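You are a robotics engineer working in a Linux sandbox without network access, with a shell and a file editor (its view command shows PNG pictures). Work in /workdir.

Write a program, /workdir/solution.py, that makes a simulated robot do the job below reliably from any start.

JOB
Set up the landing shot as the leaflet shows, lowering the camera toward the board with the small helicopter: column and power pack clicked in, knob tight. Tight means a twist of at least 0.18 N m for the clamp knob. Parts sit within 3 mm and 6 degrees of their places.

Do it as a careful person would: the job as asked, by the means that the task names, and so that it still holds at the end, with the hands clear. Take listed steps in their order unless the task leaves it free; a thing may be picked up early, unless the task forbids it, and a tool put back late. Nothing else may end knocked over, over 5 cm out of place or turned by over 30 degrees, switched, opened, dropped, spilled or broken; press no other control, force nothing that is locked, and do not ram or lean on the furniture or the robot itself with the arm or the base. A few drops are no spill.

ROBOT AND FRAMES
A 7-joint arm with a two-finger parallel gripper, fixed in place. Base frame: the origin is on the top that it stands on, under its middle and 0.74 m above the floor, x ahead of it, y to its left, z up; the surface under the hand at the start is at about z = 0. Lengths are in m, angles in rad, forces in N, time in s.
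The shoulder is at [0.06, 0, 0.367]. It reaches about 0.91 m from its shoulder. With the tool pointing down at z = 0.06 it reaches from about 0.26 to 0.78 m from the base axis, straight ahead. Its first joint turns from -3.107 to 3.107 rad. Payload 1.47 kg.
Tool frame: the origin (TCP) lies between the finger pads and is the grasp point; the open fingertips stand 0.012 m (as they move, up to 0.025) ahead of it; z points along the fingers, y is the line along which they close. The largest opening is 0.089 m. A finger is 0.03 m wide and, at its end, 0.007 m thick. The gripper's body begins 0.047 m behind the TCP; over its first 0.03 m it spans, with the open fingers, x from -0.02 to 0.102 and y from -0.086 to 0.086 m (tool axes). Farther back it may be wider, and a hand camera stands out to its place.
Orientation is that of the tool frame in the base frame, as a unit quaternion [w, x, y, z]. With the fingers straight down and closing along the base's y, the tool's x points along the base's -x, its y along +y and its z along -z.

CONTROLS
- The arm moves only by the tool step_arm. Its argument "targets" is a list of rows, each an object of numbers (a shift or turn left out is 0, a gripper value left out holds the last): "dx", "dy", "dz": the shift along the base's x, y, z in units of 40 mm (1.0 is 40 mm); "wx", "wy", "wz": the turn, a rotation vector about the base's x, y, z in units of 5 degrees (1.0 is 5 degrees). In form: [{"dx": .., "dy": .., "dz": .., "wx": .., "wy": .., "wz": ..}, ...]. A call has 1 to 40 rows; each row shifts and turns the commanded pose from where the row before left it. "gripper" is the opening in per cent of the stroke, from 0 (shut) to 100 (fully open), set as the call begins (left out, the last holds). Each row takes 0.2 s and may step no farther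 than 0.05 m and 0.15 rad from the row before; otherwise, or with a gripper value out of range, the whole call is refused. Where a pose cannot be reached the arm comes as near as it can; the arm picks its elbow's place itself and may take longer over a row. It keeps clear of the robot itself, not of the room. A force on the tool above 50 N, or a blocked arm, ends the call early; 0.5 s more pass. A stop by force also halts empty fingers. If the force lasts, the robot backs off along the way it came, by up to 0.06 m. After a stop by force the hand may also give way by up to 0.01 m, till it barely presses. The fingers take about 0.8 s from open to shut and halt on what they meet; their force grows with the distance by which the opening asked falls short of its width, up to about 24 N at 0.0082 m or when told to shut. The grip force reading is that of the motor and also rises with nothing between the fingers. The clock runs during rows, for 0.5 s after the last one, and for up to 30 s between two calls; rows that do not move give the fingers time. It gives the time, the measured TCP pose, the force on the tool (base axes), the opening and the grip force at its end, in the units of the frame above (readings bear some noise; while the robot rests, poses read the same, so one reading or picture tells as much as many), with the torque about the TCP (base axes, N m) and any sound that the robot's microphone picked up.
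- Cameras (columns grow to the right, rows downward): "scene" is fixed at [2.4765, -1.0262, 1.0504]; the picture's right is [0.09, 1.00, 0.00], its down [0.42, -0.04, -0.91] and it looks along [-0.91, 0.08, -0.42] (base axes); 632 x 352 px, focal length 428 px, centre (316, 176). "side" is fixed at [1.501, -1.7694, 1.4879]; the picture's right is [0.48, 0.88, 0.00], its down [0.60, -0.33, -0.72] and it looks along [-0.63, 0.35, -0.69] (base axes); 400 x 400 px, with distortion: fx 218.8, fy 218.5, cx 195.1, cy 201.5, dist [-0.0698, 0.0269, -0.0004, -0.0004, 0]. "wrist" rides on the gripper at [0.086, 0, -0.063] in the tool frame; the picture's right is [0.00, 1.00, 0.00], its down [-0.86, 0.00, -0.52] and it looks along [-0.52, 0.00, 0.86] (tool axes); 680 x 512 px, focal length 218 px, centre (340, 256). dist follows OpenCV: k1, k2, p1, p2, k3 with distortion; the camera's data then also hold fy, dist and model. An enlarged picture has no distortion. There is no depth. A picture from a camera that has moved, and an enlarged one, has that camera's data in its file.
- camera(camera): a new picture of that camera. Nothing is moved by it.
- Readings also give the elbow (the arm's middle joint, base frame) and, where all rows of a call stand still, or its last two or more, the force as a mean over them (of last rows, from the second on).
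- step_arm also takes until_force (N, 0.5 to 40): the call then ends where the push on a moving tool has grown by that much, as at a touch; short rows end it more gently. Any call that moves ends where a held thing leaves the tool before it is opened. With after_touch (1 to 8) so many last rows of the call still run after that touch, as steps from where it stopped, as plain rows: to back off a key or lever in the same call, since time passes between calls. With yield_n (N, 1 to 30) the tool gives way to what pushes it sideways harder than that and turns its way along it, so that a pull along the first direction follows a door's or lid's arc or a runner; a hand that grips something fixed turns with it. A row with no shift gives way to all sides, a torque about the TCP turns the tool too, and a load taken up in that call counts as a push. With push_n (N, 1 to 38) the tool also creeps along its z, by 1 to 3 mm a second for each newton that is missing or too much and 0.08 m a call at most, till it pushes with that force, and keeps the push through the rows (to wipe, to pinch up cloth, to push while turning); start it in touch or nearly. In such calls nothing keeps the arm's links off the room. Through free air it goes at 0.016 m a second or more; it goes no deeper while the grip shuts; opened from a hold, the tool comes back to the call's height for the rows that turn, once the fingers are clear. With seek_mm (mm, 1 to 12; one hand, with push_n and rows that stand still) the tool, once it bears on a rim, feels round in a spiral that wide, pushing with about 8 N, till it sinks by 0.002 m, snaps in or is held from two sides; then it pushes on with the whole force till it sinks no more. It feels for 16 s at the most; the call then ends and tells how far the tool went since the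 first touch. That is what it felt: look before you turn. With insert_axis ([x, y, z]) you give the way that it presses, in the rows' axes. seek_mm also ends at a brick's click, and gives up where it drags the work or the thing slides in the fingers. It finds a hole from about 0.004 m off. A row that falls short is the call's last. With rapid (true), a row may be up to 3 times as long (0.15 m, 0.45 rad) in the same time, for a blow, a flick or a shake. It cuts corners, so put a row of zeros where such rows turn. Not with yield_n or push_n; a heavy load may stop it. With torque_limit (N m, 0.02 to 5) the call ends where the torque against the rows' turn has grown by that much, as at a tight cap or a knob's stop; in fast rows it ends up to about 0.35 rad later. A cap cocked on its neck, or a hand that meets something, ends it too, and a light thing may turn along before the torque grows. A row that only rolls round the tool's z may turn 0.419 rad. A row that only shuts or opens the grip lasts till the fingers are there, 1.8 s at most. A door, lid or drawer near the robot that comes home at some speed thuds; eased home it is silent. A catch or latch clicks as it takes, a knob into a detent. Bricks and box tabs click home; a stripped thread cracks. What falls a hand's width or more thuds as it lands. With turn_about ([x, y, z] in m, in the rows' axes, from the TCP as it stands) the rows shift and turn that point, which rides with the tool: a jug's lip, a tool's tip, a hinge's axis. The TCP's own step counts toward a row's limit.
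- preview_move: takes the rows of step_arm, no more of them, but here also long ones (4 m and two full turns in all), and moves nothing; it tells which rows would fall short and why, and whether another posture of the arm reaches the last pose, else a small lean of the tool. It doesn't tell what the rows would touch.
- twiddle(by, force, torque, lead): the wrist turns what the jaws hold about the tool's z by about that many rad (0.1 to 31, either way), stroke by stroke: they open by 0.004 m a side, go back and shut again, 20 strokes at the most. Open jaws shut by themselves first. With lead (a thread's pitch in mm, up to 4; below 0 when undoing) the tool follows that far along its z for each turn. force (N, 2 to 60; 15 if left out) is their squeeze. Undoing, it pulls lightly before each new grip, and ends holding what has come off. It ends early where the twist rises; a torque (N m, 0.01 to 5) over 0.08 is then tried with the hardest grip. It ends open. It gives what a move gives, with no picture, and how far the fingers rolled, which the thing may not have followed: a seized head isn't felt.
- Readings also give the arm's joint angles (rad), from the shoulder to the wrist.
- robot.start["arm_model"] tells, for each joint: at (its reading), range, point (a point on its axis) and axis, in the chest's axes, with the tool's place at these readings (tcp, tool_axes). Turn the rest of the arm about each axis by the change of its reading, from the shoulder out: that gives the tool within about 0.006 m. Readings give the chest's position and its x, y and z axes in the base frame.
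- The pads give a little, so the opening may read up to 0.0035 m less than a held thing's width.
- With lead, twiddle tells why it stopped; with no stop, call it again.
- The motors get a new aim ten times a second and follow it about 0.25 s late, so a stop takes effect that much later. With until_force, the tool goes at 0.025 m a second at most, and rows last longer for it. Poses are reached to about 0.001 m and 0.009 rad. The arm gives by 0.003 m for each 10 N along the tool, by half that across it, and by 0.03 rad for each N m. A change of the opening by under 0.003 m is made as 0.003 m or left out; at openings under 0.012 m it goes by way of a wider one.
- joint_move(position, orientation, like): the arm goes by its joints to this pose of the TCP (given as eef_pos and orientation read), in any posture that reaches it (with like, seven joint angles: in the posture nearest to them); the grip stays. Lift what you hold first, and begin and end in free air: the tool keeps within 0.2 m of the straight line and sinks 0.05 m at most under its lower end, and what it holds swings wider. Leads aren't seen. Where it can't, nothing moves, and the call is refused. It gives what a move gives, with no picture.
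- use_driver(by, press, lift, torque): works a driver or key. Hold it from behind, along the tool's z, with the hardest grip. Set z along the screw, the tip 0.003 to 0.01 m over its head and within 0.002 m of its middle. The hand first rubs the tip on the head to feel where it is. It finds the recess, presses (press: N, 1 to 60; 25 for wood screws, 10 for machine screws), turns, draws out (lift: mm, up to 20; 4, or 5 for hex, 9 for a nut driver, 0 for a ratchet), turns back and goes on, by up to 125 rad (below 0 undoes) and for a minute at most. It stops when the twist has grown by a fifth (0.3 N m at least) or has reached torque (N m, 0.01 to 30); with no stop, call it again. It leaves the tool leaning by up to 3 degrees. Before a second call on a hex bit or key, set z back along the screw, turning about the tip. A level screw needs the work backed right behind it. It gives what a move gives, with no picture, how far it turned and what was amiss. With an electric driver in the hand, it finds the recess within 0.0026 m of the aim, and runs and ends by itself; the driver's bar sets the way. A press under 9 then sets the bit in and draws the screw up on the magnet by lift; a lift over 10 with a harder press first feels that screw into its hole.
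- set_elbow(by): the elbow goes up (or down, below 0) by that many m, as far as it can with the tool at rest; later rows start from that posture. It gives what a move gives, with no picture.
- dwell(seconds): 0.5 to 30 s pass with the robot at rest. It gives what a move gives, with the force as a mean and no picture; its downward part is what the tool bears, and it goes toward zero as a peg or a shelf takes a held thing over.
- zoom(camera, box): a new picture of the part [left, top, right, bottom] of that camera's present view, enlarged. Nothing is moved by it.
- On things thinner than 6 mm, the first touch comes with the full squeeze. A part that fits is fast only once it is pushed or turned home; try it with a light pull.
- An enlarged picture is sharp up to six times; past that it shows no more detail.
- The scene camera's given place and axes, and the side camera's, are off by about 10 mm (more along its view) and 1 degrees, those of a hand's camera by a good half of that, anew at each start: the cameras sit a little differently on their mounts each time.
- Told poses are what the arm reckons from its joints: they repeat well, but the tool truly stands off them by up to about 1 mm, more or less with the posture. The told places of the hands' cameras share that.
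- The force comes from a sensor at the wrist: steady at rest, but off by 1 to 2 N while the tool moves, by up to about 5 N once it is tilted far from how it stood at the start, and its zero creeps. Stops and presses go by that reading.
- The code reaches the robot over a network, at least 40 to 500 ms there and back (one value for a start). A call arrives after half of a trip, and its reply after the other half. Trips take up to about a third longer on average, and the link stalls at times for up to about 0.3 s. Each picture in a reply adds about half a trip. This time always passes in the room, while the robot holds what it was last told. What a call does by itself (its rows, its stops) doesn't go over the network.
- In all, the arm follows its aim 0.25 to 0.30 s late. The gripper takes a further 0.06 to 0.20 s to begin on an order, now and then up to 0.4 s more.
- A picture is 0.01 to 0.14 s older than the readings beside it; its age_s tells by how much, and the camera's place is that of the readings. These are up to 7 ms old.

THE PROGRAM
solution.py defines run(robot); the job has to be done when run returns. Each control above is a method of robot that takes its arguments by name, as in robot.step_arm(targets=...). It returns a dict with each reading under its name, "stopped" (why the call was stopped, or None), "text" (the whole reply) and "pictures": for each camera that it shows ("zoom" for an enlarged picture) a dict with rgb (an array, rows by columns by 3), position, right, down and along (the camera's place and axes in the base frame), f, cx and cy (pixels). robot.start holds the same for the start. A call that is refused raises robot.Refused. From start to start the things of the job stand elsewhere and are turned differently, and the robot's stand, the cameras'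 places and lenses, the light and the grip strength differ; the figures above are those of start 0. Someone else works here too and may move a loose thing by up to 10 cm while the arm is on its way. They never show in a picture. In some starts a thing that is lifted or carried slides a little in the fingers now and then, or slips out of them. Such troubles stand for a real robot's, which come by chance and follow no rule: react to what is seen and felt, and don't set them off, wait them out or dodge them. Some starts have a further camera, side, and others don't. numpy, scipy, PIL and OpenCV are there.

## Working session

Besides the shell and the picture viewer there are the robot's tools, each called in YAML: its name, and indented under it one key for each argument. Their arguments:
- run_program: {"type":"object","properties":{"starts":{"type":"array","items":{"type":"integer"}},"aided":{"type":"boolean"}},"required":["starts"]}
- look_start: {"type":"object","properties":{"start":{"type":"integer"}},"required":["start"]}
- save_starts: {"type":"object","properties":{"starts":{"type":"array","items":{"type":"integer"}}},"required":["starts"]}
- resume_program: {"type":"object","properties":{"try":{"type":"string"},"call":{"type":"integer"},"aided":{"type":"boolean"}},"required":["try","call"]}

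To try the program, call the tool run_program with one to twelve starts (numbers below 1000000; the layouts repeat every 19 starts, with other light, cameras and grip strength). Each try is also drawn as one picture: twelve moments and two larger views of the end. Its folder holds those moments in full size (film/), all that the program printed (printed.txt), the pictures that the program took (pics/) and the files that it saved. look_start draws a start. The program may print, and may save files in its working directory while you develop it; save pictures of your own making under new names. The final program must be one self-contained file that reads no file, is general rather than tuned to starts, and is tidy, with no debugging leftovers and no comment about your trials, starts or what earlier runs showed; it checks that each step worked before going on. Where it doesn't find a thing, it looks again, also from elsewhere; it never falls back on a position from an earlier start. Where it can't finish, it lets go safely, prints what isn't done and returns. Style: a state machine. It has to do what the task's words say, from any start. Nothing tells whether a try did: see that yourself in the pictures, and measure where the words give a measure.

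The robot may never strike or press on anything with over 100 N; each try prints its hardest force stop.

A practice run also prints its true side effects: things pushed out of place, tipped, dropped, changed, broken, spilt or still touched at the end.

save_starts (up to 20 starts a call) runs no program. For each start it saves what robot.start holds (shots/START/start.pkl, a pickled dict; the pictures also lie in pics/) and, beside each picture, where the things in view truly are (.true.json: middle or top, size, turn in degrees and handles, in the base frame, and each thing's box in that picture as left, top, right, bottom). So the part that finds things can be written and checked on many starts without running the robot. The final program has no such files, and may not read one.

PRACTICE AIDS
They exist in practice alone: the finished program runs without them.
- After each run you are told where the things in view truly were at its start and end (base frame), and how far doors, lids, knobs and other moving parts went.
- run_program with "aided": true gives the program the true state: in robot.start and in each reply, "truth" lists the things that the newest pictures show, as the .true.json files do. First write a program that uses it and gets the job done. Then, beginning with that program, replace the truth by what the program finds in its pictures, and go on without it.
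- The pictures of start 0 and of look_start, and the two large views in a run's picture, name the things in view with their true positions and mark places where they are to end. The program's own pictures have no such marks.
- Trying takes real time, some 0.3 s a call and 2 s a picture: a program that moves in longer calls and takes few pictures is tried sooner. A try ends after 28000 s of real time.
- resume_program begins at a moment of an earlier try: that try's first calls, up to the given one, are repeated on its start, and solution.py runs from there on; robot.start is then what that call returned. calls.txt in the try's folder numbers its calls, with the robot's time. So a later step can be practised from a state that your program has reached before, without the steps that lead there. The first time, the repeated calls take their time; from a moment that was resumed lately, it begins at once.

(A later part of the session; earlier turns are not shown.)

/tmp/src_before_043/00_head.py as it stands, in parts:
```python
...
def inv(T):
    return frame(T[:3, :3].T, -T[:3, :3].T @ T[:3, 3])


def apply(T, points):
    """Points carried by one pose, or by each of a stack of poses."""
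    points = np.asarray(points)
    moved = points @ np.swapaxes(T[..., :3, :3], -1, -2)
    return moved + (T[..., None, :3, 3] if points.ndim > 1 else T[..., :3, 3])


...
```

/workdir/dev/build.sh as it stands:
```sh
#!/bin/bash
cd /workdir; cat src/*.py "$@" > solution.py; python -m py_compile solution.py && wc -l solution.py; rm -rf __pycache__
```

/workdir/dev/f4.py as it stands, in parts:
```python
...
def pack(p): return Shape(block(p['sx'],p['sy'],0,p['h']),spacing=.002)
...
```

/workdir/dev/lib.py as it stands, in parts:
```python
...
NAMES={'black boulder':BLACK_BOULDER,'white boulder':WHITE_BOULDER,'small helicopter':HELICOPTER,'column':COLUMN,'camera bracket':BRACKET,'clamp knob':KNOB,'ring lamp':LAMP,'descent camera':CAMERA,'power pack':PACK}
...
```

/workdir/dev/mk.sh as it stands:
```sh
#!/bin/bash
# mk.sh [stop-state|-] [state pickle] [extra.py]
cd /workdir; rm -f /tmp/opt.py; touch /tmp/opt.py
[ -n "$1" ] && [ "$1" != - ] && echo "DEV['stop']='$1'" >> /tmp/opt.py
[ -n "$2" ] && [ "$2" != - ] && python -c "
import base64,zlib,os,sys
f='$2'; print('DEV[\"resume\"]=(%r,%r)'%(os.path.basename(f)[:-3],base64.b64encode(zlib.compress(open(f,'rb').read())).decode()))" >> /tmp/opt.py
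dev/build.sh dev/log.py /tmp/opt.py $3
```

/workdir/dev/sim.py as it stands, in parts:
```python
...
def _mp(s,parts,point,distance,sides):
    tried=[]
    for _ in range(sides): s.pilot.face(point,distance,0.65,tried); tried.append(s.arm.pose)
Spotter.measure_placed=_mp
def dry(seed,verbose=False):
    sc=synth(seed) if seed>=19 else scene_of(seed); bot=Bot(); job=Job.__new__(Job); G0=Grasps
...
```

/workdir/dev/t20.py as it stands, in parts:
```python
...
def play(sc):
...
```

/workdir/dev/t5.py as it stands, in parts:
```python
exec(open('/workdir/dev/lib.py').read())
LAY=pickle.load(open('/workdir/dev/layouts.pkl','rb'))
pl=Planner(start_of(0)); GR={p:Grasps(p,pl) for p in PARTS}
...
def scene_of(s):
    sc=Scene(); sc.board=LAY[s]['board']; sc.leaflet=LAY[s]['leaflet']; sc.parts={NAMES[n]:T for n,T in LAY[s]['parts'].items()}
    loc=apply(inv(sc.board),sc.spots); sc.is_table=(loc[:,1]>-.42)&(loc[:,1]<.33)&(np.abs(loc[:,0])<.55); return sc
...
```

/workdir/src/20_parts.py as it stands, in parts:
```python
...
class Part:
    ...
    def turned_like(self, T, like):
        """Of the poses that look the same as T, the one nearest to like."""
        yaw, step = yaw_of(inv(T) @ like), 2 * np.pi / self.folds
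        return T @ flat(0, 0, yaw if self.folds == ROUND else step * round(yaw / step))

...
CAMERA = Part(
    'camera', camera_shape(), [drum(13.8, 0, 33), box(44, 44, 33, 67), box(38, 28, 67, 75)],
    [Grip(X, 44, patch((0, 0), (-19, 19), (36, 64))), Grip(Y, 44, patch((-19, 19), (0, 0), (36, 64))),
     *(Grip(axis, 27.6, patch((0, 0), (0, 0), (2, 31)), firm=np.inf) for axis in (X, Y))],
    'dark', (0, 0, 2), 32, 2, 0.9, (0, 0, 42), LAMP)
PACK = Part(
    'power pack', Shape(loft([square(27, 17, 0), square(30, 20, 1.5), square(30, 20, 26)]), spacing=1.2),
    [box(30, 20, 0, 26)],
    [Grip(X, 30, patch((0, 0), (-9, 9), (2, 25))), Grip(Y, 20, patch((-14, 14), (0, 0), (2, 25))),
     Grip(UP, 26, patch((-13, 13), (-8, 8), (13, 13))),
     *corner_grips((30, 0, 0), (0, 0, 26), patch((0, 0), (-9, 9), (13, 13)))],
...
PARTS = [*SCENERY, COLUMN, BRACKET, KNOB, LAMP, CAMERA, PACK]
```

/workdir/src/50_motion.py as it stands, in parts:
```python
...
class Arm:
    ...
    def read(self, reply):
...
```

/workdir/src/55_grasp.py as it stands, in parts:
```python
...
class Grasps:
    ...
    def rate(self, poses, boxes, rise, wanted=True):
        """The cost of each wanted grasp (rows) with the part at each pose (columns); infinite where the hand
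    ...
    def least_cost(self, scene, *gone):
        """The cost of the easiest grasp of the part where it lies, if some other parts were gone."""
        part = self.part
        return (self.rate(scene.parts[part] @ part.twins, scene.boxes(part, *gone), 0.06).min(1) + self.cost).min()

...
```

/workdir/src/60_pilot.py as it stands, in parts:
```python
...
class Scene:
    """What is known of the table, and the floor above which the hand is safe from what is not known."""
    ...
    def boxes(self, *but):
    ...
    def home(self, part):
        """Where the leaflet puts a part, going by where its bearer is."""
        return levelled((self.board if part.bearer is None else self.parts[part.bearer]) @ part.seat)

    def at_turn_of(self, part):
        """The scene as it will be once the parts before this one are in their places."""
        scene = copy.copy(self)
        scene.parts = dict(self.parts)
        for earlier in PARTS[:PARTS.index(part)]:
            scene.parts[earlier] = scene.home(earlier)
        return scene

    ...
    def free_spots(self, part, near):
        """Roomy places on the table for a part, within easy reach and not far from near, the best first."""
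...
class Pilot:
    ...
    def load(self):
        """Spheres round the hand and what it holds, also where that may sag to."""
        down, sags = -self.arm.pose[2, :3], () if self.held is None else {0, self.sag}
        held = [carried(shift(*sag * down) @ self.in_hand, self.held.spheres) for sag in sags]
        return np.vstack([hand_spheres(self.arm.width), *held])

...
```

```bash
cd /workdir; cat src/60_pilot.py src/70_spotter.py
```

```text
# --------------------------------------------------------------- the scene
class Scene:
    """What is known of the table, and the floor above which the hand is safe from what is not known."""

    def __init__(self):
        self.board = self.leaflet = None
        self.parts, self.lost_at, self.floor = {}, {}, 0.29
        self.done, self.fast, self.unsure = set(), set(), set()
        self.spots = np.array([(x, y, 0.) for x in np.arange(-0.8, 0.8, 0.025) for y in np.arange(-0.8, 0.8, 0.025)])
        self.is_table = np.zeros(len(self.spots), bool)

    def boxes(self, *but):
        boxes = list(STAND_BOXES)
        if self.board is not None:
            boxes += placed(self.board, BOARD_BOXES + WALL_BOXES)
            if self.leaflet is None:
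                boxes += placed(self.board, [box(640, 300, 0, 280, 0, 270)])
        if self.leaflet is not None:
            boxes += placed(self.leaflet, LEAFLET_BOXES)
        return boxes + [b for part, T in self.parts.items() if part not in but for b in placed(T, part.boxes)]

    def bodies(self, but=None):
        fixed = [(STAND, np.eye(4)), (BOARD, self.board), (LEAFLET, self.leaflet)]
        loose = [(part.shape, T) for part, T in self.parts.items() if part is not but]
        return [(shape, T) for shape, T in fixed + loose if T is not None]

    def home(self, part):
        """Where the leaflet puts a part, going by where its bearer is."""
        return levelled((self.board if part.bearer is None else self.parts[part.bearer]) @ part.seat)

    def at_turn_of(self, part):
        """The scene as it will be once the parts before this one are in their places."""
        scene = copy.copy(self)
        scene.parts = dict(self.parts)
        for earlier in PARTS[:PARTS.index(part)]:
            scene.parts[earlier] = scene.home(earlier)
        return scene

    def ground_under(self, points):
        """The spots on the board or the table under points."""
        on_board = np.abs(apply(inv(self.board), points)[..., :2]) < BOARD_BOXES[0][1][:2] - 0.004
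        return points * (1, 1, 0) + GROUND / 1000 * UP * on_board.all(-1, keepdims=True)

    def is_taken(self, point):
        """Whether a point lies within a known part, the robot's stand or the leaflet."""
        boxes = STAND_BOXES + [b for part, T in self.parts.items() for b in placed(T, part.boxes)]
        boxes += [] if self.leaflet is None else placed(self.leaflet, LEAFLET_BOXES[:1])
        return clearance(np.array([[*point, 0.]]), boxes) < 0.002

    def lose(self, part):
        if part not in self.fast:
            self.lost_at[part] = apply(self.parts.pop(part), part.shape.middle)
            self.done.discard(part)
            self.unsure.discard(part)

    def missing(self):
        return [part for part in PARTS if part not in self.parts]

    def map_table(self, view):
        uv = view.project(self.spots)
        seen = view.contains(uv)
        self.is_table[seen] |= view.colours['table'][tuple(uv[seen].astype(int).T[::-1])]

    def free_spots(self, part, near):
        """Roomy places on the table for a part, within easy reach and not far from near, the best first."""
        outside, edges = self.spots[~self.is_table], ConvexHull(self.spots[self.is_table, :2]).equations
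        to_edge = -(self.spots[:, :2] @ edges[:, :2].T + edges[:, 2]).max(1)
        inland = to_edge > 0.04 + norm(part.shape.v - part.balance).max()
        spots = np.array([spot for spot in self.spots[inland & (np.abs(norm(self.spots) - 0.48) < 0.17)]
                          if norm(outside - spot).min() > 0.045]).reshape(-1, 3)
        ball = np.column_stack([spots + (0, 0, 0.02), np.full(len(spots), part.shape.radius + 0.03)])
        cost = -40 * clearance(ball[:, None], self.boxes(part)) + 4 * np.abs(norm(spots) - 0.48) + norm(spots - near)
        best = []
        for spot in spots[np.argsort(cost)]:
            if all(norm(spot - other) > 0.09 for other in best):
                best.append(spot)
        return best[:4]


# ------------------------------------------------------------ moving about
ATTITUDES = np.array([frame(turn(lean * np.cos(way), lean * np.sin(way), 0) @ turn(0, 0, yaw) @ turn(0, np.pi, 0))
                      for lean in (0, 0.3, 0.6, 0.9) for way in np.arange(8 if lean else 1) * np.pi / 4
                      for yaw in YAWS])


class Pilot:
    """Takes the hand, and what it holds, through the free space of the scene."""

    def __init__(self, robot, scene):
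        self.arm, self.planner, self.scene = Arm(robot), Planner(robot.start), scene
        self.held = self.in_hand = self.anchor = self.support = self.sag = self.grip = None
        self.handled = set()

    def load(self):
        """Spheres round the hand and what it holds, also where that may sag to."""
        down, sags = -self.arm.pose[2, :3], () if self.held is None else {0, self.sag}
        held = [carried(shift(*sag * down) @ self.in_hand, self.held.spheres) for sag in sags]
        return np.vstack([hand_spheres(self.arm.width), *held])

    def travel(self, T, q):
        """Go by the joints to the pose T in a posture like q, in legs short enough to run as planned."""
        kin = self.planner.kin
        q = kin.inverse(T, q)[0][0]
        legs = self.planner.route(self.arm.q, q, self.scene.boxes(), self.load(), self.scene.floor, self.is_holding())
        here = self.arm.q
        while legs:
            way = kin.forward(np.linspace(here, legs[0], 11))[0]
            path = way[:, :3, 3]
            if (norm(path - np.linspace(path[0], path[-1], 11)).max() < 0.1
                    and path[:, 2].min() > min(path[0, 2], path[-1, 2]) - 0.03):
                try:
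                    self.arm.swing_to(way[-1] if len(legs) > 1 else T, legs[0])
                    here = legs.pop(0)
                    continue
                except Refusal:
                    if np.abs(legs[0] - here).max() < 0.1:
                        raise
            legs.insert(0, (here + legs[0]) / 2)

    def face(self, point, distance, slant, unlike=()):
        """Bring the camera to see the point from about this far and this far off the vertical,
        with the hand turned otherwise than in the poses unlike."""
        boxes = self.scene.boxes()
        for scale in (1, 1.25, 1.6, 2.2):
            poses = ATTITUDES.copy()
            aim = apply(self.arm.mount, scale * distance * unit(np.array([0, -0.3, 1])))
            poses[:, :3, 3] = point - poses[:, :3, :3] @ aim
            rays = unit(apply(poses, self.arm.mount[:3, 3]) - point)
            cost = 2 * np.abs(np.arccos(rays[:, 2]) - slant)
            for T in unlike:
                cost += 0.6 * np.maximum(0, 1.4 - Rot.from_matrix(poses[:, :3, :3] @ T[:3, :3].T).magnitude())
                cost += 1.5 * np.maximum(0, 0.45 - norm(poses[:, 2, :3] - T[2, :3]))
            sight = point + rays[:, None] * np.linspace(0.05, scale * distance, 12)[:, None]
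            cost += 2 * (clearance(np.dstack([sight, np.full(sight.shape[:2], 0.01)]), boxes) < 0)
            load = self.load()
            free = (clearance(carried(poses, load), boxes) > 0.025) & (lowest(poses, load) > self.scene.floor)
            if free.any():
                q, strain = self.planner.postures(poses[free, None], boxes, self.arm.q)
                best = np.argmin(strain + cost[free])
                if strain[best] + cost[free][best] < 1.5 * scale:
                    return self.travel(poses[free][best], q[best])
        raise Trouble('no place to look from')

    def above(self, T, rise=0., height=CARRY_HEIGHT):
        """The tool pose lifted by rise and to this height, or to where it has most room if something is overhead."""
        way = np.linspace(T, over(T, self.load(), rise, height), 20)
        gaps = clearance(carried(way, self.load()), self.scene.boxes())
        blocked = np.nonzero(gaps < np.minimum(0, np.maximum.accumulate(gaps) - 0.004))[0]
        return way[gaps[:blocked[0]].argmax() if len(blocked) else -1]

    def rise(self, least=0.):
        """Go straight up to carrying height."""
        top = self.above(self.arm.aim, least)
        if top[2, 3] > self.arm.aim[2, 3] + 0.002:
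            self.arm.go_to(top, 0.012)

    def slide_to(self, T):
        """Move the open hand in to a pose, minding any touch."""
        if not self.arm.move_to(T, 0.005, until_force=5) and not self.arm.move_to(T, 0.002, until_force=5):
            if norm(T[:3, 3] - self.arm.pose[:3, 3]) > 0.003:
                raise Trouble('the hand met something')

    def take(self, part, width, makeshift):
        """Shut the fingers on a part that should be this wide between them."""
        self.arm.set_opening(0)
        self.handled.add(part)
        if abs(self.arm.width + 0.0005 - width) > 0.004:
            self.arm.set_opening(max(width, self.arm.width) + LEAST_SLACK)
            raise Trouble(f'the fingers missed the {part.name}')
        self.held, self.in_hand = part, inv(self.arm.pose) @ self.scene.parts.pop(part)
        lever = self.arm.pose[:2, :3] @ (apply(self.in_hand, part.balance) - (0, 0, fingertip(width) - 0.008))
        self.anchor, self.support, self.sag, self.grip = self.in_hand, 0., 1.5 * norm(lever) * makeshift, self.arm.width

    def is_holding(self):
        return self.held is not None and self.arm.width > 0.004

    def has_lost_grip(self):
        """Whether the fingers have shut further than they can on the faces that they took."""
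        return self.grip - self.arm.width > (0.01 if self.held in BOULDERS else 0.004)

    def lift_out(self):
        """Raise the held part clear of whatever is under it."""
        for _ in range(5):
            self.rise(0.012)
            if clearance(carried(self.arm.pose, self.load()), self.scene.boxes()) > 0.01:
                break

    def back_out(self):
        """Draw the empty hand back if it is among things, and rise."""
        hand = carried(self.arm.pose, self.load())
        if min(clearance(hand, self.scene.boxes()), lowest(np.eye(4), hand) - 0.03) < 0.015:
            self.arm.move_to(self.arm.aim @ BACK_OFF, 0.008, until_force=15)
        self.rise()

    def lower(self, level, force):
        """Take the tool down toward a level till it meets this force; gives how far above the level it stays."""
        arm = self.arm
        arm.move_by(-(arm.aim[2, 3] - level + 0.005) * UP, step=0.002, until_force=force)
        return arm.pose[2, 3] - level

    def release(self, T):
        """Let go of the held part at the pose T, slide back from it and rise."""
        arm, part = self.arm, self.held
        arm.set_opening(widest_opening(arm.pose, arm.width + 0.0015, self.scene.boxes()))
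        self.scene.parts[part], self.held = T, None
        arm.go_to(arm.aim @ BACK_OFF, 0.008)
        self.rise()

    def let_down(self):
        """Lower the held part till it rests on something, and leave it there."""
        arm = self.arm
        self.lower(arm.aim[2, 3] - lowest(arm.aim, hand_spheres(arm.width)) + 0.008, 3)
        self.release(arm.pose @ self.in_hand)


# ----------------------------------------------------------- keeping track
LIKELY, POSSIBLE = 0.45, 0.33
# How far a held part may stray, in the tool's axes: with its faces flat on the pads, or held by points and edges
FLAT_HOLD, POINT_HOLD = (0.0007, 0.0004, 0.0007, 0.006, 0.015, 0.006), (0.001, 0.001, 0.0005, 0.015, 0.015, 0.08)
FLAT_SLIDE, POINT_SLIDE = (0.006, 0.0004, 0.006, 0.01, 0.2, 0.01), (0.006, 0.002, 0.006, 0.1, 0.2, 0.1)
SLIDES = [(x, 0, z, 0, angle, 0) for x, z in ((0, 0), (0, 0.008), (0.008, 0.004), (-0.008, 0.004))
          for angle in (0, 0.15, -0.15, 0.3, -0.3)]
SWINGS = [(0, 0, z, 0, way * angle, 0) for z in (0, 0.008) for way in (1, -1) for angle in np.arange(0.45, 1.6, 0.15)]
NUDGES = [shift(0.002 * x, 0.002 * y, 0) for x, y in ((1, 0), (0, 1), (-1, 0), (0, -1))]


class Spotter:
    """Keeps the scene, and the pose of what the hand holds, true to what the hand camera sees."""

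    def __init__(self, pilot):
        self.pilot, self.arm, self.scene = pilot, pilot.arm, pilot.scene

    def scan(self, thorough=False):
        """From one wide picture, forget the parts that have left their places and look for the missing ones."""
        scene, view = self.scene, self.arm.look()
        scene.map_table(view)
        for part, T in list(scene.parts.items()):
            if has_left(part, T, view, scene.bodies(part)):
                scene.lose(part)
        for colour in dict.fromkeys(part.colour for part in scene.missing()):
            for spot in list(strangers(view, scene.bodies(), colour))[:5]:
                wanted = [part for part in scene.missing() if part.colour == colour]
                if wanted and not scene.is_taken(spot + 0.015 * UP):
                    self.identify(wanted, scene.ground_under(spot), thorough)

    def identify(self, parts, spot, thorough):
        """Enter in the scene the one of these parts that lies near a spot, if any does."""
        scene, found = self.scene, []
        view = self.arm.look(spot[None] + 0.02 * UP, max(part.shape.radius for part in parts) + 0.045)
        for part in parts:
            any_way = thorough or part in self.pilot.handled
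            stances = part.rests if any_way else part.stances[:2 if part in (COLUMN, PACK) else 1]
            reach = 0.065 if part.shape.radius > 0.04 else 0.035
            T, rated = locate(part, [view], scene, spot, reach, stances, any_way)
            if rated > (POSSIBLE if any_way else LIKELY) and not scene.is_taken(apply(T, part.balance)):
                found.append((rated, part, T, any_way))
        if found:
            _, part, T, any_way = max(found, key=lambda entry: entry[0])
            scene.parts[part] = T
            if any_way:
                scene.unsure.add(part)

    def relocate(self, part, views, stances=()):
        """Measure a part anew where it was last seen, or forget it if it isn't about there."""
        scene, old = self.scene, self.scene.parts[part]
        spot = scene.ground_under(apply(old, part.balance))
        T, rated = locate(part, views, scene, spot, 0.02, [shift(*-spot) @ old, *stances], bool(stances),
                          [] if stances else [old])
        if rated > LIKELY or rated > POSSIBLE and (stances or part.is_near(T, old)):
            scene.parts[part] = part.turned_like(T, old)
        else:
            scene.lose(part)

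    def examine(self):
        """Measure the parts that may lie any way round, from three sides."""
        while self.scene.unsure:
            part, views = self.scene.unsure.pop(), []
            middle = apply(self.scene.parts[part], part.shape.middle)
            for _ in range(3):
                self.pilot.face(middle, 0.2, 0.55, [view.tool for view in views])
                views.append(self.arm.look(middle[None], part.shape.radius + 0.03))
            self.relocate(part, views, part.rests)

    def measure_held(self, view):
        """Find how the held part sits between the fingers: near where it was gripped, unless it has slid."""
        pilot, tool = self.pilot, self.arm.pose
        if pilot.has_lost_grip():
            raise Trouble(f'the {pilot.held.name} has slipped')
        part, gripped, pivot = pilot.held, tool @ pilot.anchor, tool @ shift(0, 0, 0.008)
        firm, loose = POINT_HOLD if part in BOULDERS else FLAT_HOLD, POINT_SLIDE if part in SCENERY else FLAT_SLIDE

        def fitted(guess, sigma):
            return fit(part.shape, guess, [view], sigma, 0.005, self.scene.bodies(), pivot)

        T, support = fitted(gripped, firm)
        for slides in (SLIDES if support < max(0.55, pilot.support - 0.06) else SLIDES[:1], SWINGS):
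            guesses = [pivot @ twist(np.array(slide)) @ inv(pivot) @ gripped for slide in slides]
            slid, better = best_fit(fitted(guess, loose) for guess in guesses)
            if better > support + (0.12 if slides is SWINGS else 0.04):
                T, support, pilot.anchor = slid, better, inv(tool) @ part.turned_like(slid, gripped)
            if support > 0.5:
                break
        if support < 0.4:
            raise Trouble(f'the {part.name} does not show in the hand')
        pilot.in_hand, pilot.support = inv(tool) @ part.turned_like(T, gripped), support

    def measure_seat(self, part, view, held=()):
        """Where a part's home appears in a view, or None if its bearer doesn't show."""
        scene, bearer, home = self.scene, part.bearer, self.scene.home(part)
        shape, T = (BOARD_CLOSE, scene.board) if bearer is None else (bearer.shape, scene.parts[bearer])
        others = [body for body in scene.bodies(bearer) if body[0] is not BOARD] + list(held)
        tilt, yaw = {BRACKET: (0.01, 0.02), CAMERA: (0.01, 0.03), COLUMN: (0.002, 0.01)}.get(bearer, (0.002, 0.003))
        sigma = np.array([0.002, 0.002, 0.0005, tilt, tilt, yaw])
        mouth = shift(*home[:3, 3] + part.depth * UP)
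        seen, support = fit(shape, T, [view], sigma, 0.004, others, mouth)
        for nudge in NUDGES if 0 < support < 0.6 else ():
            other, better = fit(shape, T @ nudge, [view], sigma, 0.002, others, mouth)
            if better > support + 0.06:
                seen, support = other, better
        return levelled(seen @ part.seat) if support > 0.48 else None

    def measure_placed(self, parts, point, distance, sides):
        """Look at placed parts from several sides and enter where they are, forgetting those that don't show."""
        scene, tried, views = self.scene, [], {part: [] for part in parts}
        homes = {part: scene.home(part) for part in parts}
        for _ in range(sides):
            self.pilot.face(point, distance, 0.65, tried)
            tried.append(self.arm.pose)
            for part in parts:
                view = self.arm.look(apply(scene.parts[part], part.shape.v), 0.022)
                seat = self.measure_seat(part, view)
                if seat is not None:
                    view.pose = shift(*(homes[part] - seat)[:3, 3]) @ view.pose
                views[part].append(view)
        for part in parts:
            old, sigma = scene.parts[part], np.array([0.004, 0.004, 0.002, 0.03, 0.03, 0.15])
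            T, support = fit(part.shape, old, views[part], sigma, 0.006, scene.bodies(part))
            scene.parts[part] = part.turned_like(T if support > LIKELY else old, homes[part])
            if support <= LIKELY:
                scene.lose(part)
```

```bash
cd /workdir; cat dev/t20.py; sed -i 's#dev/layouts.pkl#dev/layouts2.pkl#' dev/t5.py; python - <<'E'
import pickle
L=pickle.load(open('/workdir/dev/layouts2.pkl','rb')); print(type(L), L.keys() if hasattr(L,'keys') else len(L)); print(L[2].keys()); print([ (k,len(L[k]['parts'])) for k in L])
E
nproc; free -g; dev/build.sh; cat dev/lib.py | head -30
```

```text
exec(open('/workdir/dev/t5.py').read())
def synth(seed):
    rng=np.random.default_rng(seed); s=seed%19; sc=scene_of(s); old=sc.parts; sc.parts={}
    d=flat(*rng.normal(size=2)*.02,0); sc.board=d@sc.board; sc.leaflet=d@sc.leaflet
    for p,T in old.items():
        for k in range(3000):
            mid=apply(T,p.shape.middle)*(1,1,0); to=mid+np.r_[rng.normal(size=2)*(.045+k*1e-4),0]
            U=shift(*to)@flat(0,0,rng.uniform(0,7))@shift(*-mid)@T
            sp=carried(U,p.spheres-(0,0,0,.002)); f=sp.copy(); f[:,2]=.08; g=sp.copy(); g[:,2]=.01; loc=apply(inv(sc.board),to)
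            if (.155<norm(to) and norm(apply(U,p.shape.middle)-(.06,0,.367))<.903 and clearance(f,STAND_BOXES)>-.005 and clearance(sp,placed(sc.leaflet,LEAFLET_BOXES))>.018 and clearance(g,placed(sc.board,BOARD_BOXES))>.012 and -.36<loc[1]<.27
                and clearance(g,[b for o,V in sc.parts.items() for b in placed(V,o.boxes)]+[(shift(9,9,9),np.ones(3),False)])>.025 and clearance(sp,[b for o,V in sc.parts.items() for b in placed(V,o.boxes)])>.025): break
        sc.parts[p]=U
    return sc
class _P(pickle.Pickler):
    def persistent_id(s,o): return o.name if isinstance(o,Part) else None
def play(sc):
    out=''; [g.used.clear() for g in GR.values()]; fails=[]
    for n,p in enumerate(PARTS):
        if p in sc.parts:
            later=[l for l in PARTS[n+1:] if l in sc.parts]
            if np.isinf(GR[p].least_cost(sc)):
                for l in later:
                    if np.isfinite(GR[p].least_cost(sc,l)): out+=' AWAY '+l.name[:3]+chain(sc,l,True)+'|'; break
            elif p is COLUMN:
                for l in later:
                    if GR[l].least_cost(sc.at_turn_of(l))>GR[l].least_cost(sc)+1: out+=' EARLY '+l.name[:3]+chain(sc,l,True)+'|'
            T=sc.parts[p]; snap=copy.copy(sc); snap.parts=dict(sc.parts); c=chain(sc,p); out+=' '+p.name[:3]+c+'|'
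            if 'FAIL' in c or 'LOOP' in c: m=apply(T,p.shape.middle); out+='(r%.2f %s)'%(norm(m[:2]),m[:2].round(2)); fails.append((p.name,vars(snap)))
        sc.parts[p]=sc.home(p)
    return out,fails
if sys.argv[0].endswith('t20.py'):
  for seed in range(*map(int,sys.argv[1:])):
    t=time.time(); out,fails=play(synth(seed)); print('%3d'%seed,out,round(time.time()-t),flush=True)
    for n,v in fails: _P(open('/tmp/fail_%d_%s.pk'%(seed,n.replace(' ','-')),'wb')).dump(v)
<class 'dict'> dict_keys([14, 15, 16, 17, 18, 0, 1, 2, 3, 4, 5, 6, 7, 8, 9, 10, 11, 12, 13])
dict_keys(['board', 'leaflet', 'parts', 'is_table'])
[(14, 9), (15, 9), (16, 9), (17, 9), (18, 9), (0, 9), (1, 9), (2, 9), (3, 9), (4, 9), (5, 9), (6, 9), (7, 9), (8, 9), (9, 9), (10, 9), (11, 9), (12, 9), (13, 9)]
2
               total        used        free      shared  buff/cache   available
Mem:               3           0           3           0           0           3
Swap:              0           0           0
2048 solution.py
import glob as _g
for _f in sorted(_g.glob('/workdir/src/*.py')): exec(compile(open(_f).read(),_f,'exec'))
import pickle, json, glob, time, sys, os
np.set_printoptions(precision=4,suppress=True,linewidth=200)
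def show(name,rgb): cv2.imwrite(name,np.ascontiguousarray(rgb[...,::-1]))
def draw(view, bodies, others=(), im=None, col=(255,0,255)):
    im=view.rgb.copy() if im is None else im
    for shape,T in bodies:
        idx=view.visible_edges(shape,T,[b for b in list(bodies)+list(others) if b[0] is not shape])
        for u,v in view.project(apply(T,shape.points[idx])):
            cv2.circle(im,(int(u*16),int(v*16)),int(16*.8),col,-1,cv2.LINE_AA,4)
    return im
def label(im,s):
    im=np.ascontiguousarray(im); cv2.putText(im,str(s),(4,22),0,.7,(0,0,0),4); cv2.putText(im,str(s),(4,22),0,.7,(255,255,0),2); return im
def grid(ims,cols,sc=1,name='/workdir/pics/m.png'):
    ims=[cv2.resize(i,None,fx=sc,fy=sc,interpolation=cv2.INTER_AREA) for i in ims]
    while len(ims)%cols: ims.append(ims[0]*0)
    show(name,np.vstack([np.hstack(ims[i:i+cols]) for i in range(0,len(ims),cols)]))
def start_of(s): return pickle.load(open(f'/workdir/shots/{s}/start.pkl','rb'))
def truth_of(s):
    T={}
    for f in glob.glob(f'/workdir/shots/{s}/pics/*.true.json'):
        for t in json.load(open(f))['things']: T[t['name']]=t
    return T
class FakeRobot:
    def __init__(s,st): s.start=st
def ldv(f,mount=None):
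    p=pickle.load(open(f,'rb')); p['rgb']=cv2.imdecode(p['png'],1)
    v=View(p,p['tool'],p['mount'] if mount is None else mount,p['width']); v.p=p
    tr=p.get('truth') or []
```

```bash
cd /workdir; export OMP_NUM_THREADS=1 OPENBLAS_NUM_THREADS=1; (timeout 570 python dev/sim.py 0 10 > /tmp/sim_a.txt 2>&1 &) ; timeout 570 python dev/sim.py 10 19 > /tmp/sim_b.txt 2>&1; sleep 30; cat /tmp/sim_a.txt /tmp/sim_b.txt
```

```text
  0 ok   tries 10  46
  1 ok   tries 10  44
  2 FAIL tries 15 choose_cam: no way to grasp the power pack; choose_pow: no way to grasp the power pack x5 65
  3 ok   tries 11  39
  4 ok   tries 11  47
  5 ok   tries 11  61
  6 ok   tries 12  41
  7 ok   tries 10  37
  8 ok   tries 9  37
 10 ok   tries 10  46
 11 ok   tries 9  57
 12 ok   tries 11  45
 13 ok   tries 11  43
 14 ok   tries 9  37
 15 ok   tries 10  40
 16 ok   tries 10  44
 17 ok   tries 9  39
 18 FAIL tries 16 choose_cam: no way to grasp the power pack; choose_pow: no way to grasp the power pack x5 56
```

```bash
cd /workdir; export OMP_NUM_THREADS=1 OPENBLAS_NUM_THREADS=1; cat /tmp/sim_a.txt | tail -1; cat > /tmp/d1.py <<'E'
exec(open('/workdir/dev/t20.py').read())
for s in (2,18):
    sc=scene_of(s)
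    print(s,'pack in board frame',apply(inv(sc.board),apply(sc.parts[PACK],PACK.shape.middle)), 'leaflet', apply(inv(sc.board),sc.leaflet[:3,3]))
    for n,p in enumerate(PARTS):
        print(p.name,'pack cost now',GR[PACK].least_cost(sc),'at turn',GR[PACK].least_cost(sc.at_turn_of(PACK)))
        sc.parts[p]=sc.home(p)
        if p is CAMERA: break
    print(play(scene_of(s))[0])
E
python /tmp/d1.py; ls -d runs/03[67]*; cat dev/tr.sh
```

```text
  8 ok   tries 9  37
2 pack in board frame [0.0759 0.1296 0.0105] leaflet [0.0117 0.2675 0.0002]
black boulder pack cost now 0.6442017061069987 at turn 1.0549081831773097
white boulder pack cost now 0.6442017061069987 at turn 1.0549081831773097
helicopter pack cost now 0.6442017061069987 at turn 1.0549081831773097
column pack cost now 0.6442017061069987 at turn 1.0549081831773097
bracket pack cost now 0.9288915925158764 at turn 1.0549081831773097
knob pack cost now 0.9288915925158764 at turn 1.0549081831773097
lamp pack cost now 1.0549081831773097 at turn 1.0549081831773097
camera pack cost now 1.0549081831773097 at turn 1.0549081831773097
 bla 15>15w34| whi 15>15w34| hel 15>15| col 49>45| bra 30>30* 0>0| kno 0>0| lam 0>0| cam 0>0| pow 1>0* 0>90|
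18 pack in board frame [-0.0602  0.1377  0.01  ] leaflet [0.0121 0.2739 0.0001]
black boulder pack cost now 0.7139532034689495 at turn 0.7139532034689495
white boulder pack cost now 0.7139532034689495 at turn 0.7139532034689495
helicopter pack cost now 0.7139532034689495 at turn 0.7139532034689495
column pack cost now 0.7139532034689495 at turn 0.7139532034689495
bracket pack cost now 0.7139532034689495 at turn 0.7139532034689495
knob pack cost now 0.7139532034689495 at turn 0.7139532034689495
lamp pack cost now 0.7139532034689495 at turn 0.7139532034689495
camera pack cost now 0.7139532034689495 at turn 0.7139532034689495
 bla 15>15w32| whi 30>30w34* 0>0w34| hel 30>30| col 11>11* 49>45| bra 0>0| kno 0>0| lam 0>0| cam 15>15| pow 0>0* 0>90|
runs/036_start109
runs/036_start115
runs/036_start119
runs/036_start120
runs/036_start121
runs/036_start122
runs/036_start123
runs/036_start124
runs/036_start125
runs/036_start126
runs/036_start127
runs/036_start128
runs/037_start129
runs/037_start130
runs/037_start131
runs/037_start132
runs/037_start133
runs/037_start134
runs/037_start135
runs/037_start136
runs/037_start137
runs/037_start138
runs/037_start154
runs/037_start157
#!/bin/bash
# tr.sh run [from-pattern] [v]
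f=$(ls -d /workdir/runs/$1*/trace.txt | head -1)
if [ -n "$3" ]; then awk "/$2/,0" $f | cut -c1-230; else awk "/${2:-==}/,0" $f | awk '!/^   #/ || /stopped|heard|push_n|twiddle/' | grep -v -E "^== (choose|check|release|approach|pick|carry|align)|locate.*survey" | cut -c1-200; fi
```

```bash
cd /workdir; export OMP_NUM_THREADS=1 OPENBLAS_NUM_THREADS=1; ls /tmp/tr_*; grep -n "def ldstate" -A12 dev/lib.py; cat > /tmp/d1.py <<'E'
exec(open('/workdir/dev/t20.py').read())
class _U(pickle.Unpickler):
    def persistent_load(s,n): return NAMES[n]
for s in (2,18):
    sc=Scene(); vars(sc).update(_U(open('/tmp/tr_%d_power-pack.pk'%s,'rb')).load())
    ref=scene_of(s)
    print([p.name for p in sc.done], sc.floor, sc.is_table.sum())
    for p,T in sc.parts.items(): print(p.name, apply(inv(sc.board),T[:3,3]), (inv(sc.board)@T)[:3,0], (inv(sc.board)@T)[:3,2])
    g=GR[PACK]; print(g.least_cost(sc), sc.free_spots(PACK,sc.parts[PACK][:3,3]))
    fin=g.rate(sc.home(PACK)@PACK.twins,sc.boxes(PACK),PACK.depth+.03,np.isfinite(g.aside)); print('finish',fin.min(), np.isfinite(fin).sum())
E
python /tmp/d1.py
```

```text
/tmp/tr_0_black-boulder.pk
/tmp/tr_18_power-pack.pk
/tmp/tr_1_black-boulder.pk
/tmp/tr_2_black-boulder.pk
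/tmp/tr_2_power-pack.pk
42:def ldstate(f): return _U(open(glob.glob(f)[0],'rb')).load()
43-def ldv2(f):
44-    p=pickle.load(open(glob.glob(f)[0],'rb')); p['rgb']=cv2.imdecode(p['png'],1)
45-    v=View(p,p['tool'],p['mount'],p['width'],p['tone']); v.truth={NAMES[t['name']]:t for t in p['truth']}; v.name=os.path.basename(f)[:-4]; return vTraceback (most recent call last):
  File "/tmp/d1.py", line 5, in <module>
    sc=Scene(); vars(sc).update(_U(open('/tmp/tr_%d_power-pack.pk'%s,'rb')).load())
                                ~~~~~~~~~~~~~~~~~~~~~~~~~~~~~~~~~~~~~~~~~~~~~~~~^^
  File "/tmp/d1.py", line 3, in persistent_load
    def persistent_load(s,n): return NAMES[n]
                                     ~~~~~^^^
KeyError: 'helicopter'
```

```bash
cd /workdir; export OMP_NUM_THREADS=1 OPENBLAS_NUM_THREADS=1; sed -i 's/return NAMES\[n\]/return {p.name:p for p in PARTS}[n]/' /tmp/d1.py; python /tmp/d1.py
```

```text
['camera', 'black boulder', 'helicopter', 'bracket', 'knob', 'lamp', 'white boulder', 'column'] 0.085 1152
power pack [0.0761 0.1426 0.0107] [ 1.     -0.0083 -0.0025] [-0.0083 -0.9999 -0.0114]
black boulder [-0.087 -0.045  0.018] [1. 0. 0.] [0. 0. 1.]
white boulder [0.087 0.01  0.018] [1. 0. 0.] [0. 0. 1.]
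helicopter [ 0.    -0.03   0.018] [-1.  0.  0.] [0. 0. 1.]
column [0.    0.075 0.018] [0. 1. 0.] [0. 0. 1.]
bracket [0.    0.075 0.158] [0. 1. 0.] [0. 0. 1.]
knob [0.    0.075 0.176] [-0.9659 -0.2588  0.    ] [0. 0. 1.]
lamp [0.105 0.075 0.154] [0.9659 0.2588 0.    ] [0. 0. 1.]
camera [0.105 0.075 0.156] [0.9659 0.2588 0.    ] [0. 0. 1.]
inf [array([ 0.3  , -0.375,  0.   ]), array([0.425, 0.2  , 0.   ]), array([ 0.225, -0.425,  0.   ]), array([0.35 , 0.275, 0.   ])]
finish 0.19896123794228487 88
['camera', 'black boulder', 'helicopter', 'bracket', 'knob', 'lamp', 'white boulder', 'column'] 0.085 1110
power pack [-0.0627  0.1249  0.01  ] [-0.9824  0.1867 -0.0007] [ 0.1867  0.9824 -0.0013]
black boulder [-0.087 -0.045  0.018] [ 1. -0.  0.] [0. 0. 1.]
white boulder [0.087 0.01  0.018] [ 1. -0.  0.] [0. 0. 1.]
helicopter [ 0.    -0.03   0.018] [-1.  0.  0.] [0. 0. 1.]
column [0.    0.075 0.018] [ 0. -1.  0.] [0. 0. 1.]
bracket [0.    0.075 0.158] [ 0. -1.  0.] [0. 0. 1.]
knob [0.    0.075 0.176] [-0.866 -0.5    0.   ] [0. 0. 1.]
lamp [-0.105  0.075  0.154] [ 0.866 -0.5    0.   ] [0. 0. 1.]
camera [-0.105  0.075  0.156] [ 0.866 -0.5    0.   ] [0. 0. 1.]
inf [array([ 0.475, -0.025,  0.   ]), array([0.1  , 0.425, 0.   ]), array([ 0.45, -0.15,  0.  ]), array([0.   , 0.425, 0.   ])]
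finish 0.1989709608338914 89
```

```bash
cd /workdir; export OMP_NUM_THREADS=1 OPENBLAS_NUM_THREADS=1; python - <<'E'
f='dev/sim.py'; s=open(f).read()
s=s.replace("tried.append(s.arm.pose)\nSpotter.measure_placed","tried.append(s.arm.pose)\n    for p in parts: s.scene.parts[p]=p.turned_like(s.scene.parts[p],s.scene.home(p))\nSpotter.measure_placed")
open(f,'w').write(s)
E
(timeout 570 python dev/sim.py l 2 19 20 21 22 23 24 25 26 27 > /tmp/sim_a.txt 2>&1 &) ; timeout 560 python dev/sim.py l 18 9 28 29 30 31 32 33 34 35  > /tmp/sim_b.txt 2>&1; sleep 15; cat /tmp/sim_a.txt /tmp/sim_b.txt
```

```text
  2 ok   tries 11  71
 19 ok   tries 9  36
 20 ok   tries 11  44
 21 ok   tries 11  55
 22 ok   tries 11  45
 23 ok   tries 10  34
 24 ok   tries 10  49
 25 ok   tries 9  37
 26 ok   tries 11  41
 27 ok   tries 9  39
 18 ok   tries 12  65
  9 ok   tries 9  43
 28 ok   tries 9  44
 29 ok   tries 10  39
 30 FAIL tries 12 approach_kno: no clear way for the arm x6 206
 31 ok   tries 11  39
 32 ok   tries 11  44
 33 ok   tries 9  36
```

```bash
cd /workdir; pkill -f sim.py; sleep 1; cat /tmp/sim_b.txt | tail -2; dev/mk.sh; cat dev/log.py | head -80
```

```text
 32 ok   tries 11  44
 33 ok   tries 9  36
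2168 solution.py


# ---- dev logging
import pickle, time, functools, io, sys, traceback
np.set_printoptions(precision=1,suppress=True,linewidth=200)
DEV=dict(resume=None,stop=None,calls=0,t=0,truth={},n=0,state='')
NAMES={'black boulder':BLACK_BOULDER,'white boulder':WHITE_BOULDER,'small helicopter':HELICOPTER,'column':COLUMN,'camera bracket':BRACKET,'clamp knob':KNOB,'ring lamp':LAMP,'descent camera':CAMERA,'power pack':PACK}
_trace=open('trace.txt','w')
def log(*a): print(*a,file=_trace,flush=True)
def mm(v): return np.round(1000*np.asarray(v),1)
def dg(v): return np.round(np.degrees(v),1)
_call=Arm.call
def _c(self,control,**k):
    DEV['calls']+=1
    try: r=_call(self,control,**k)
    except Trouble as e: DEV['calls']-=1; log('   REFUSED',e,str(k)[:400],'from',self.q.tolist()); raise
    if control=='joint_move': log('   #%d'%DEV['calls'],'swing',mm(r['eef_pos']),np.round(r['joint angles'],2).tolist(),'off',round(np.abs(np.array(r['joint angles'])-k['like']).max(),2))
    tr=r.get('truth')
    if tr:
        for t in (tr['things'] if isinstance(tr,dict) else tr):
            if t['name'] in NAMES: DEV['truth'][NAMES[t['name']]]=t
    if 'time_s' in r: DEV['t']=r['time_s']
    if 'eef_pos' in r and control not in('joint_move',) or r.get('stopped'):
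        rows=k.get('targets',[]); tot=[40*sum(x.get(a,0) for x in rows) for a in('dx','dy','dz')]
        opt={a:(round(b,3) if isinstance(b,float) else b) for a,b in k.items() if a not in('targets','position','orientation','like')}
        known=('time_s','eef_pos','orientation','contact_force','ft_torque','width','finger_force','joint angles','elbow','chest','joints allow','mean force','truth','stops so far')
        extra=' | '.join(l for l in r['text'].split('\n') if not l.startswith(known))[:400].replace('the force on the tool changed by as much as was asked; the commanded pose now lies on the row\'s line, as far along as the tool got','touch')
        log('   #%d'%DEV['calls'],control,len(rows),np.array(tot),opt or '','->',mm(r['eef_pos']),'F',np.array(r.get('mean force',r['contact_force'])),'T',mm(r['ft_torque']),'w',mm(r['width']),extra)
    return r
Arm.call=_c
def draw(view,bodies,others=()):
    im=view.rgb.copy()
    for shape,T in bodies:
        idx=view.visible_edges(shape,T,[b for b in list(bodies)+list(others) if b[0] is not shape])
        for u,v in view.project(apply(T,shape.points[idx])): cv2.circle(im,(int(u*16),int(v*16)),16,(255,0,255),-1,cv2.LINE_AA,4)
    return im
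_look=Arm.look
def _l(self,*a,**k):
    v=_look(self,*a,**k); DEV['n']+=1; DEV['view']=v; DEV['drawn']=[]
    v.name='v%03d_%s'%(DEV['n'],DEV['state'])
    pickle.dump(dict(png=cv2.imencode('.jpg',v.rgb,[1,97])[1],f=v.f,cx=v.c[0]+.5,cy=v.c[1]+.5,tool=v.tool,mount=self.mount,width=self.width,tone=v.tone,truth=list(DEV['truth'].values())),open(v.name+'.pkl','wb'))
    return v
Arm.look=_l
def overlay(shape,T):
    v=DEV['view']; DEV['drawn'].append((shape,T)); cv2.imwrite(v.name+'.jpg',draw(v,DEV['drawn'])[...,::-1])
_fit=fit
def fit(*a,**k):
    r=_fit(*a,**k); DEV['fit']=r; DEV.setdefault('sup',[]).append(round(r[1],2)); return r
_locate=locate
def locate(part,*a,**k):
    T,r=_locate(part,*a,**k); t=DEV['truth'].get(part)
    log('  locate',DEV['view'].name,part.name,round(r,2),'' if T is None or not t else 'err %s %s'%(mm(apply(T,part.shape.middle)-t['centre']),dg(yaw_of(flat(0,0,-np.radians(t['yaw']))@T)) if t['tilt']<5 else 'tilt %d/%d'%(dg(np.arccos(np.clip(T[2,2],-1,1))),t['tilt'])))
    if r>POSSIBLE: overlay(part.shape,T)
    return T,r
_mh=Spotter.measure_held
def _m(self,view,*a,**k):
    p=self.pilot; old=p.arm.pose@p.in_hand; DEV['sup']=[]
    try: r=_mh(self,view,*a,**k)
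    finally:
        new=p.arm.pose@p.in_hand; t=DEV['truth'].get(p.held)
        log('  held',view.name,'sup',DEV['sup'][0],max(DEV['sup']),len(DEV['sup']),'change',mm(new[:3,3]-old[:3,3]),dg(rotation_between(old,new)),'' if not t else 'err %s %s'%(mm(apply(new,p.held.shape.middle)-t['centre']),dg(yaw_of(flat(0,0,-np.radians(t['yaw']))@new)) if t['tilt']<5 else ''))
        overlay(p.held.shape,new)
    return r
Spotter.measure_held=_m
_ms=Spotter.measure_seat
def _s(self,part,view,*a,**k):
    old=self.scene.home(part)
    try: r=_ms(self,part,view,*a,**k)
    finally: overlay(BOARD_CLOSE if part.bearer is None else part.bearer.shape,DEV['fit'][0])
    log('  seat',view.name,'sup',DEV['sup'][-1],'' if r is None else 'change %s %s'%(mm(r[:3,3]-old[:3,3]),dg(rotation_between(old,r))[2]))
    return r
Spotter.measure_seat=_s
_mp=Spotter.measure_placed
def _p(self,parts,*a,**k):
    DEV['sup']=[]; r=_mp(self,parts,*a,**k); sc=self.scene
    for p,s in zip(parts,DEV['sup'][-len(parts):]):
        t=DEV['truth'].get(p); T=sc.parts.get(p)
        if T is None or p.bearer not in (None,*sc.parts): log('  placed',p.name,s,'LOST'); continue
        h=sc.home(p)
        log('  placed',p.name,s,'off',mm(T[:3,3]-h[:3,3]),dg(rotation_between(h,T)),'' if not t else 'err %s %s tilt %s'%(mm(apply(T,p.shape.middle)-t['centre']),dg(yaw_of(flat(0,0,-np.radians(t['yaw']))@T)),t['tilt']))
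```

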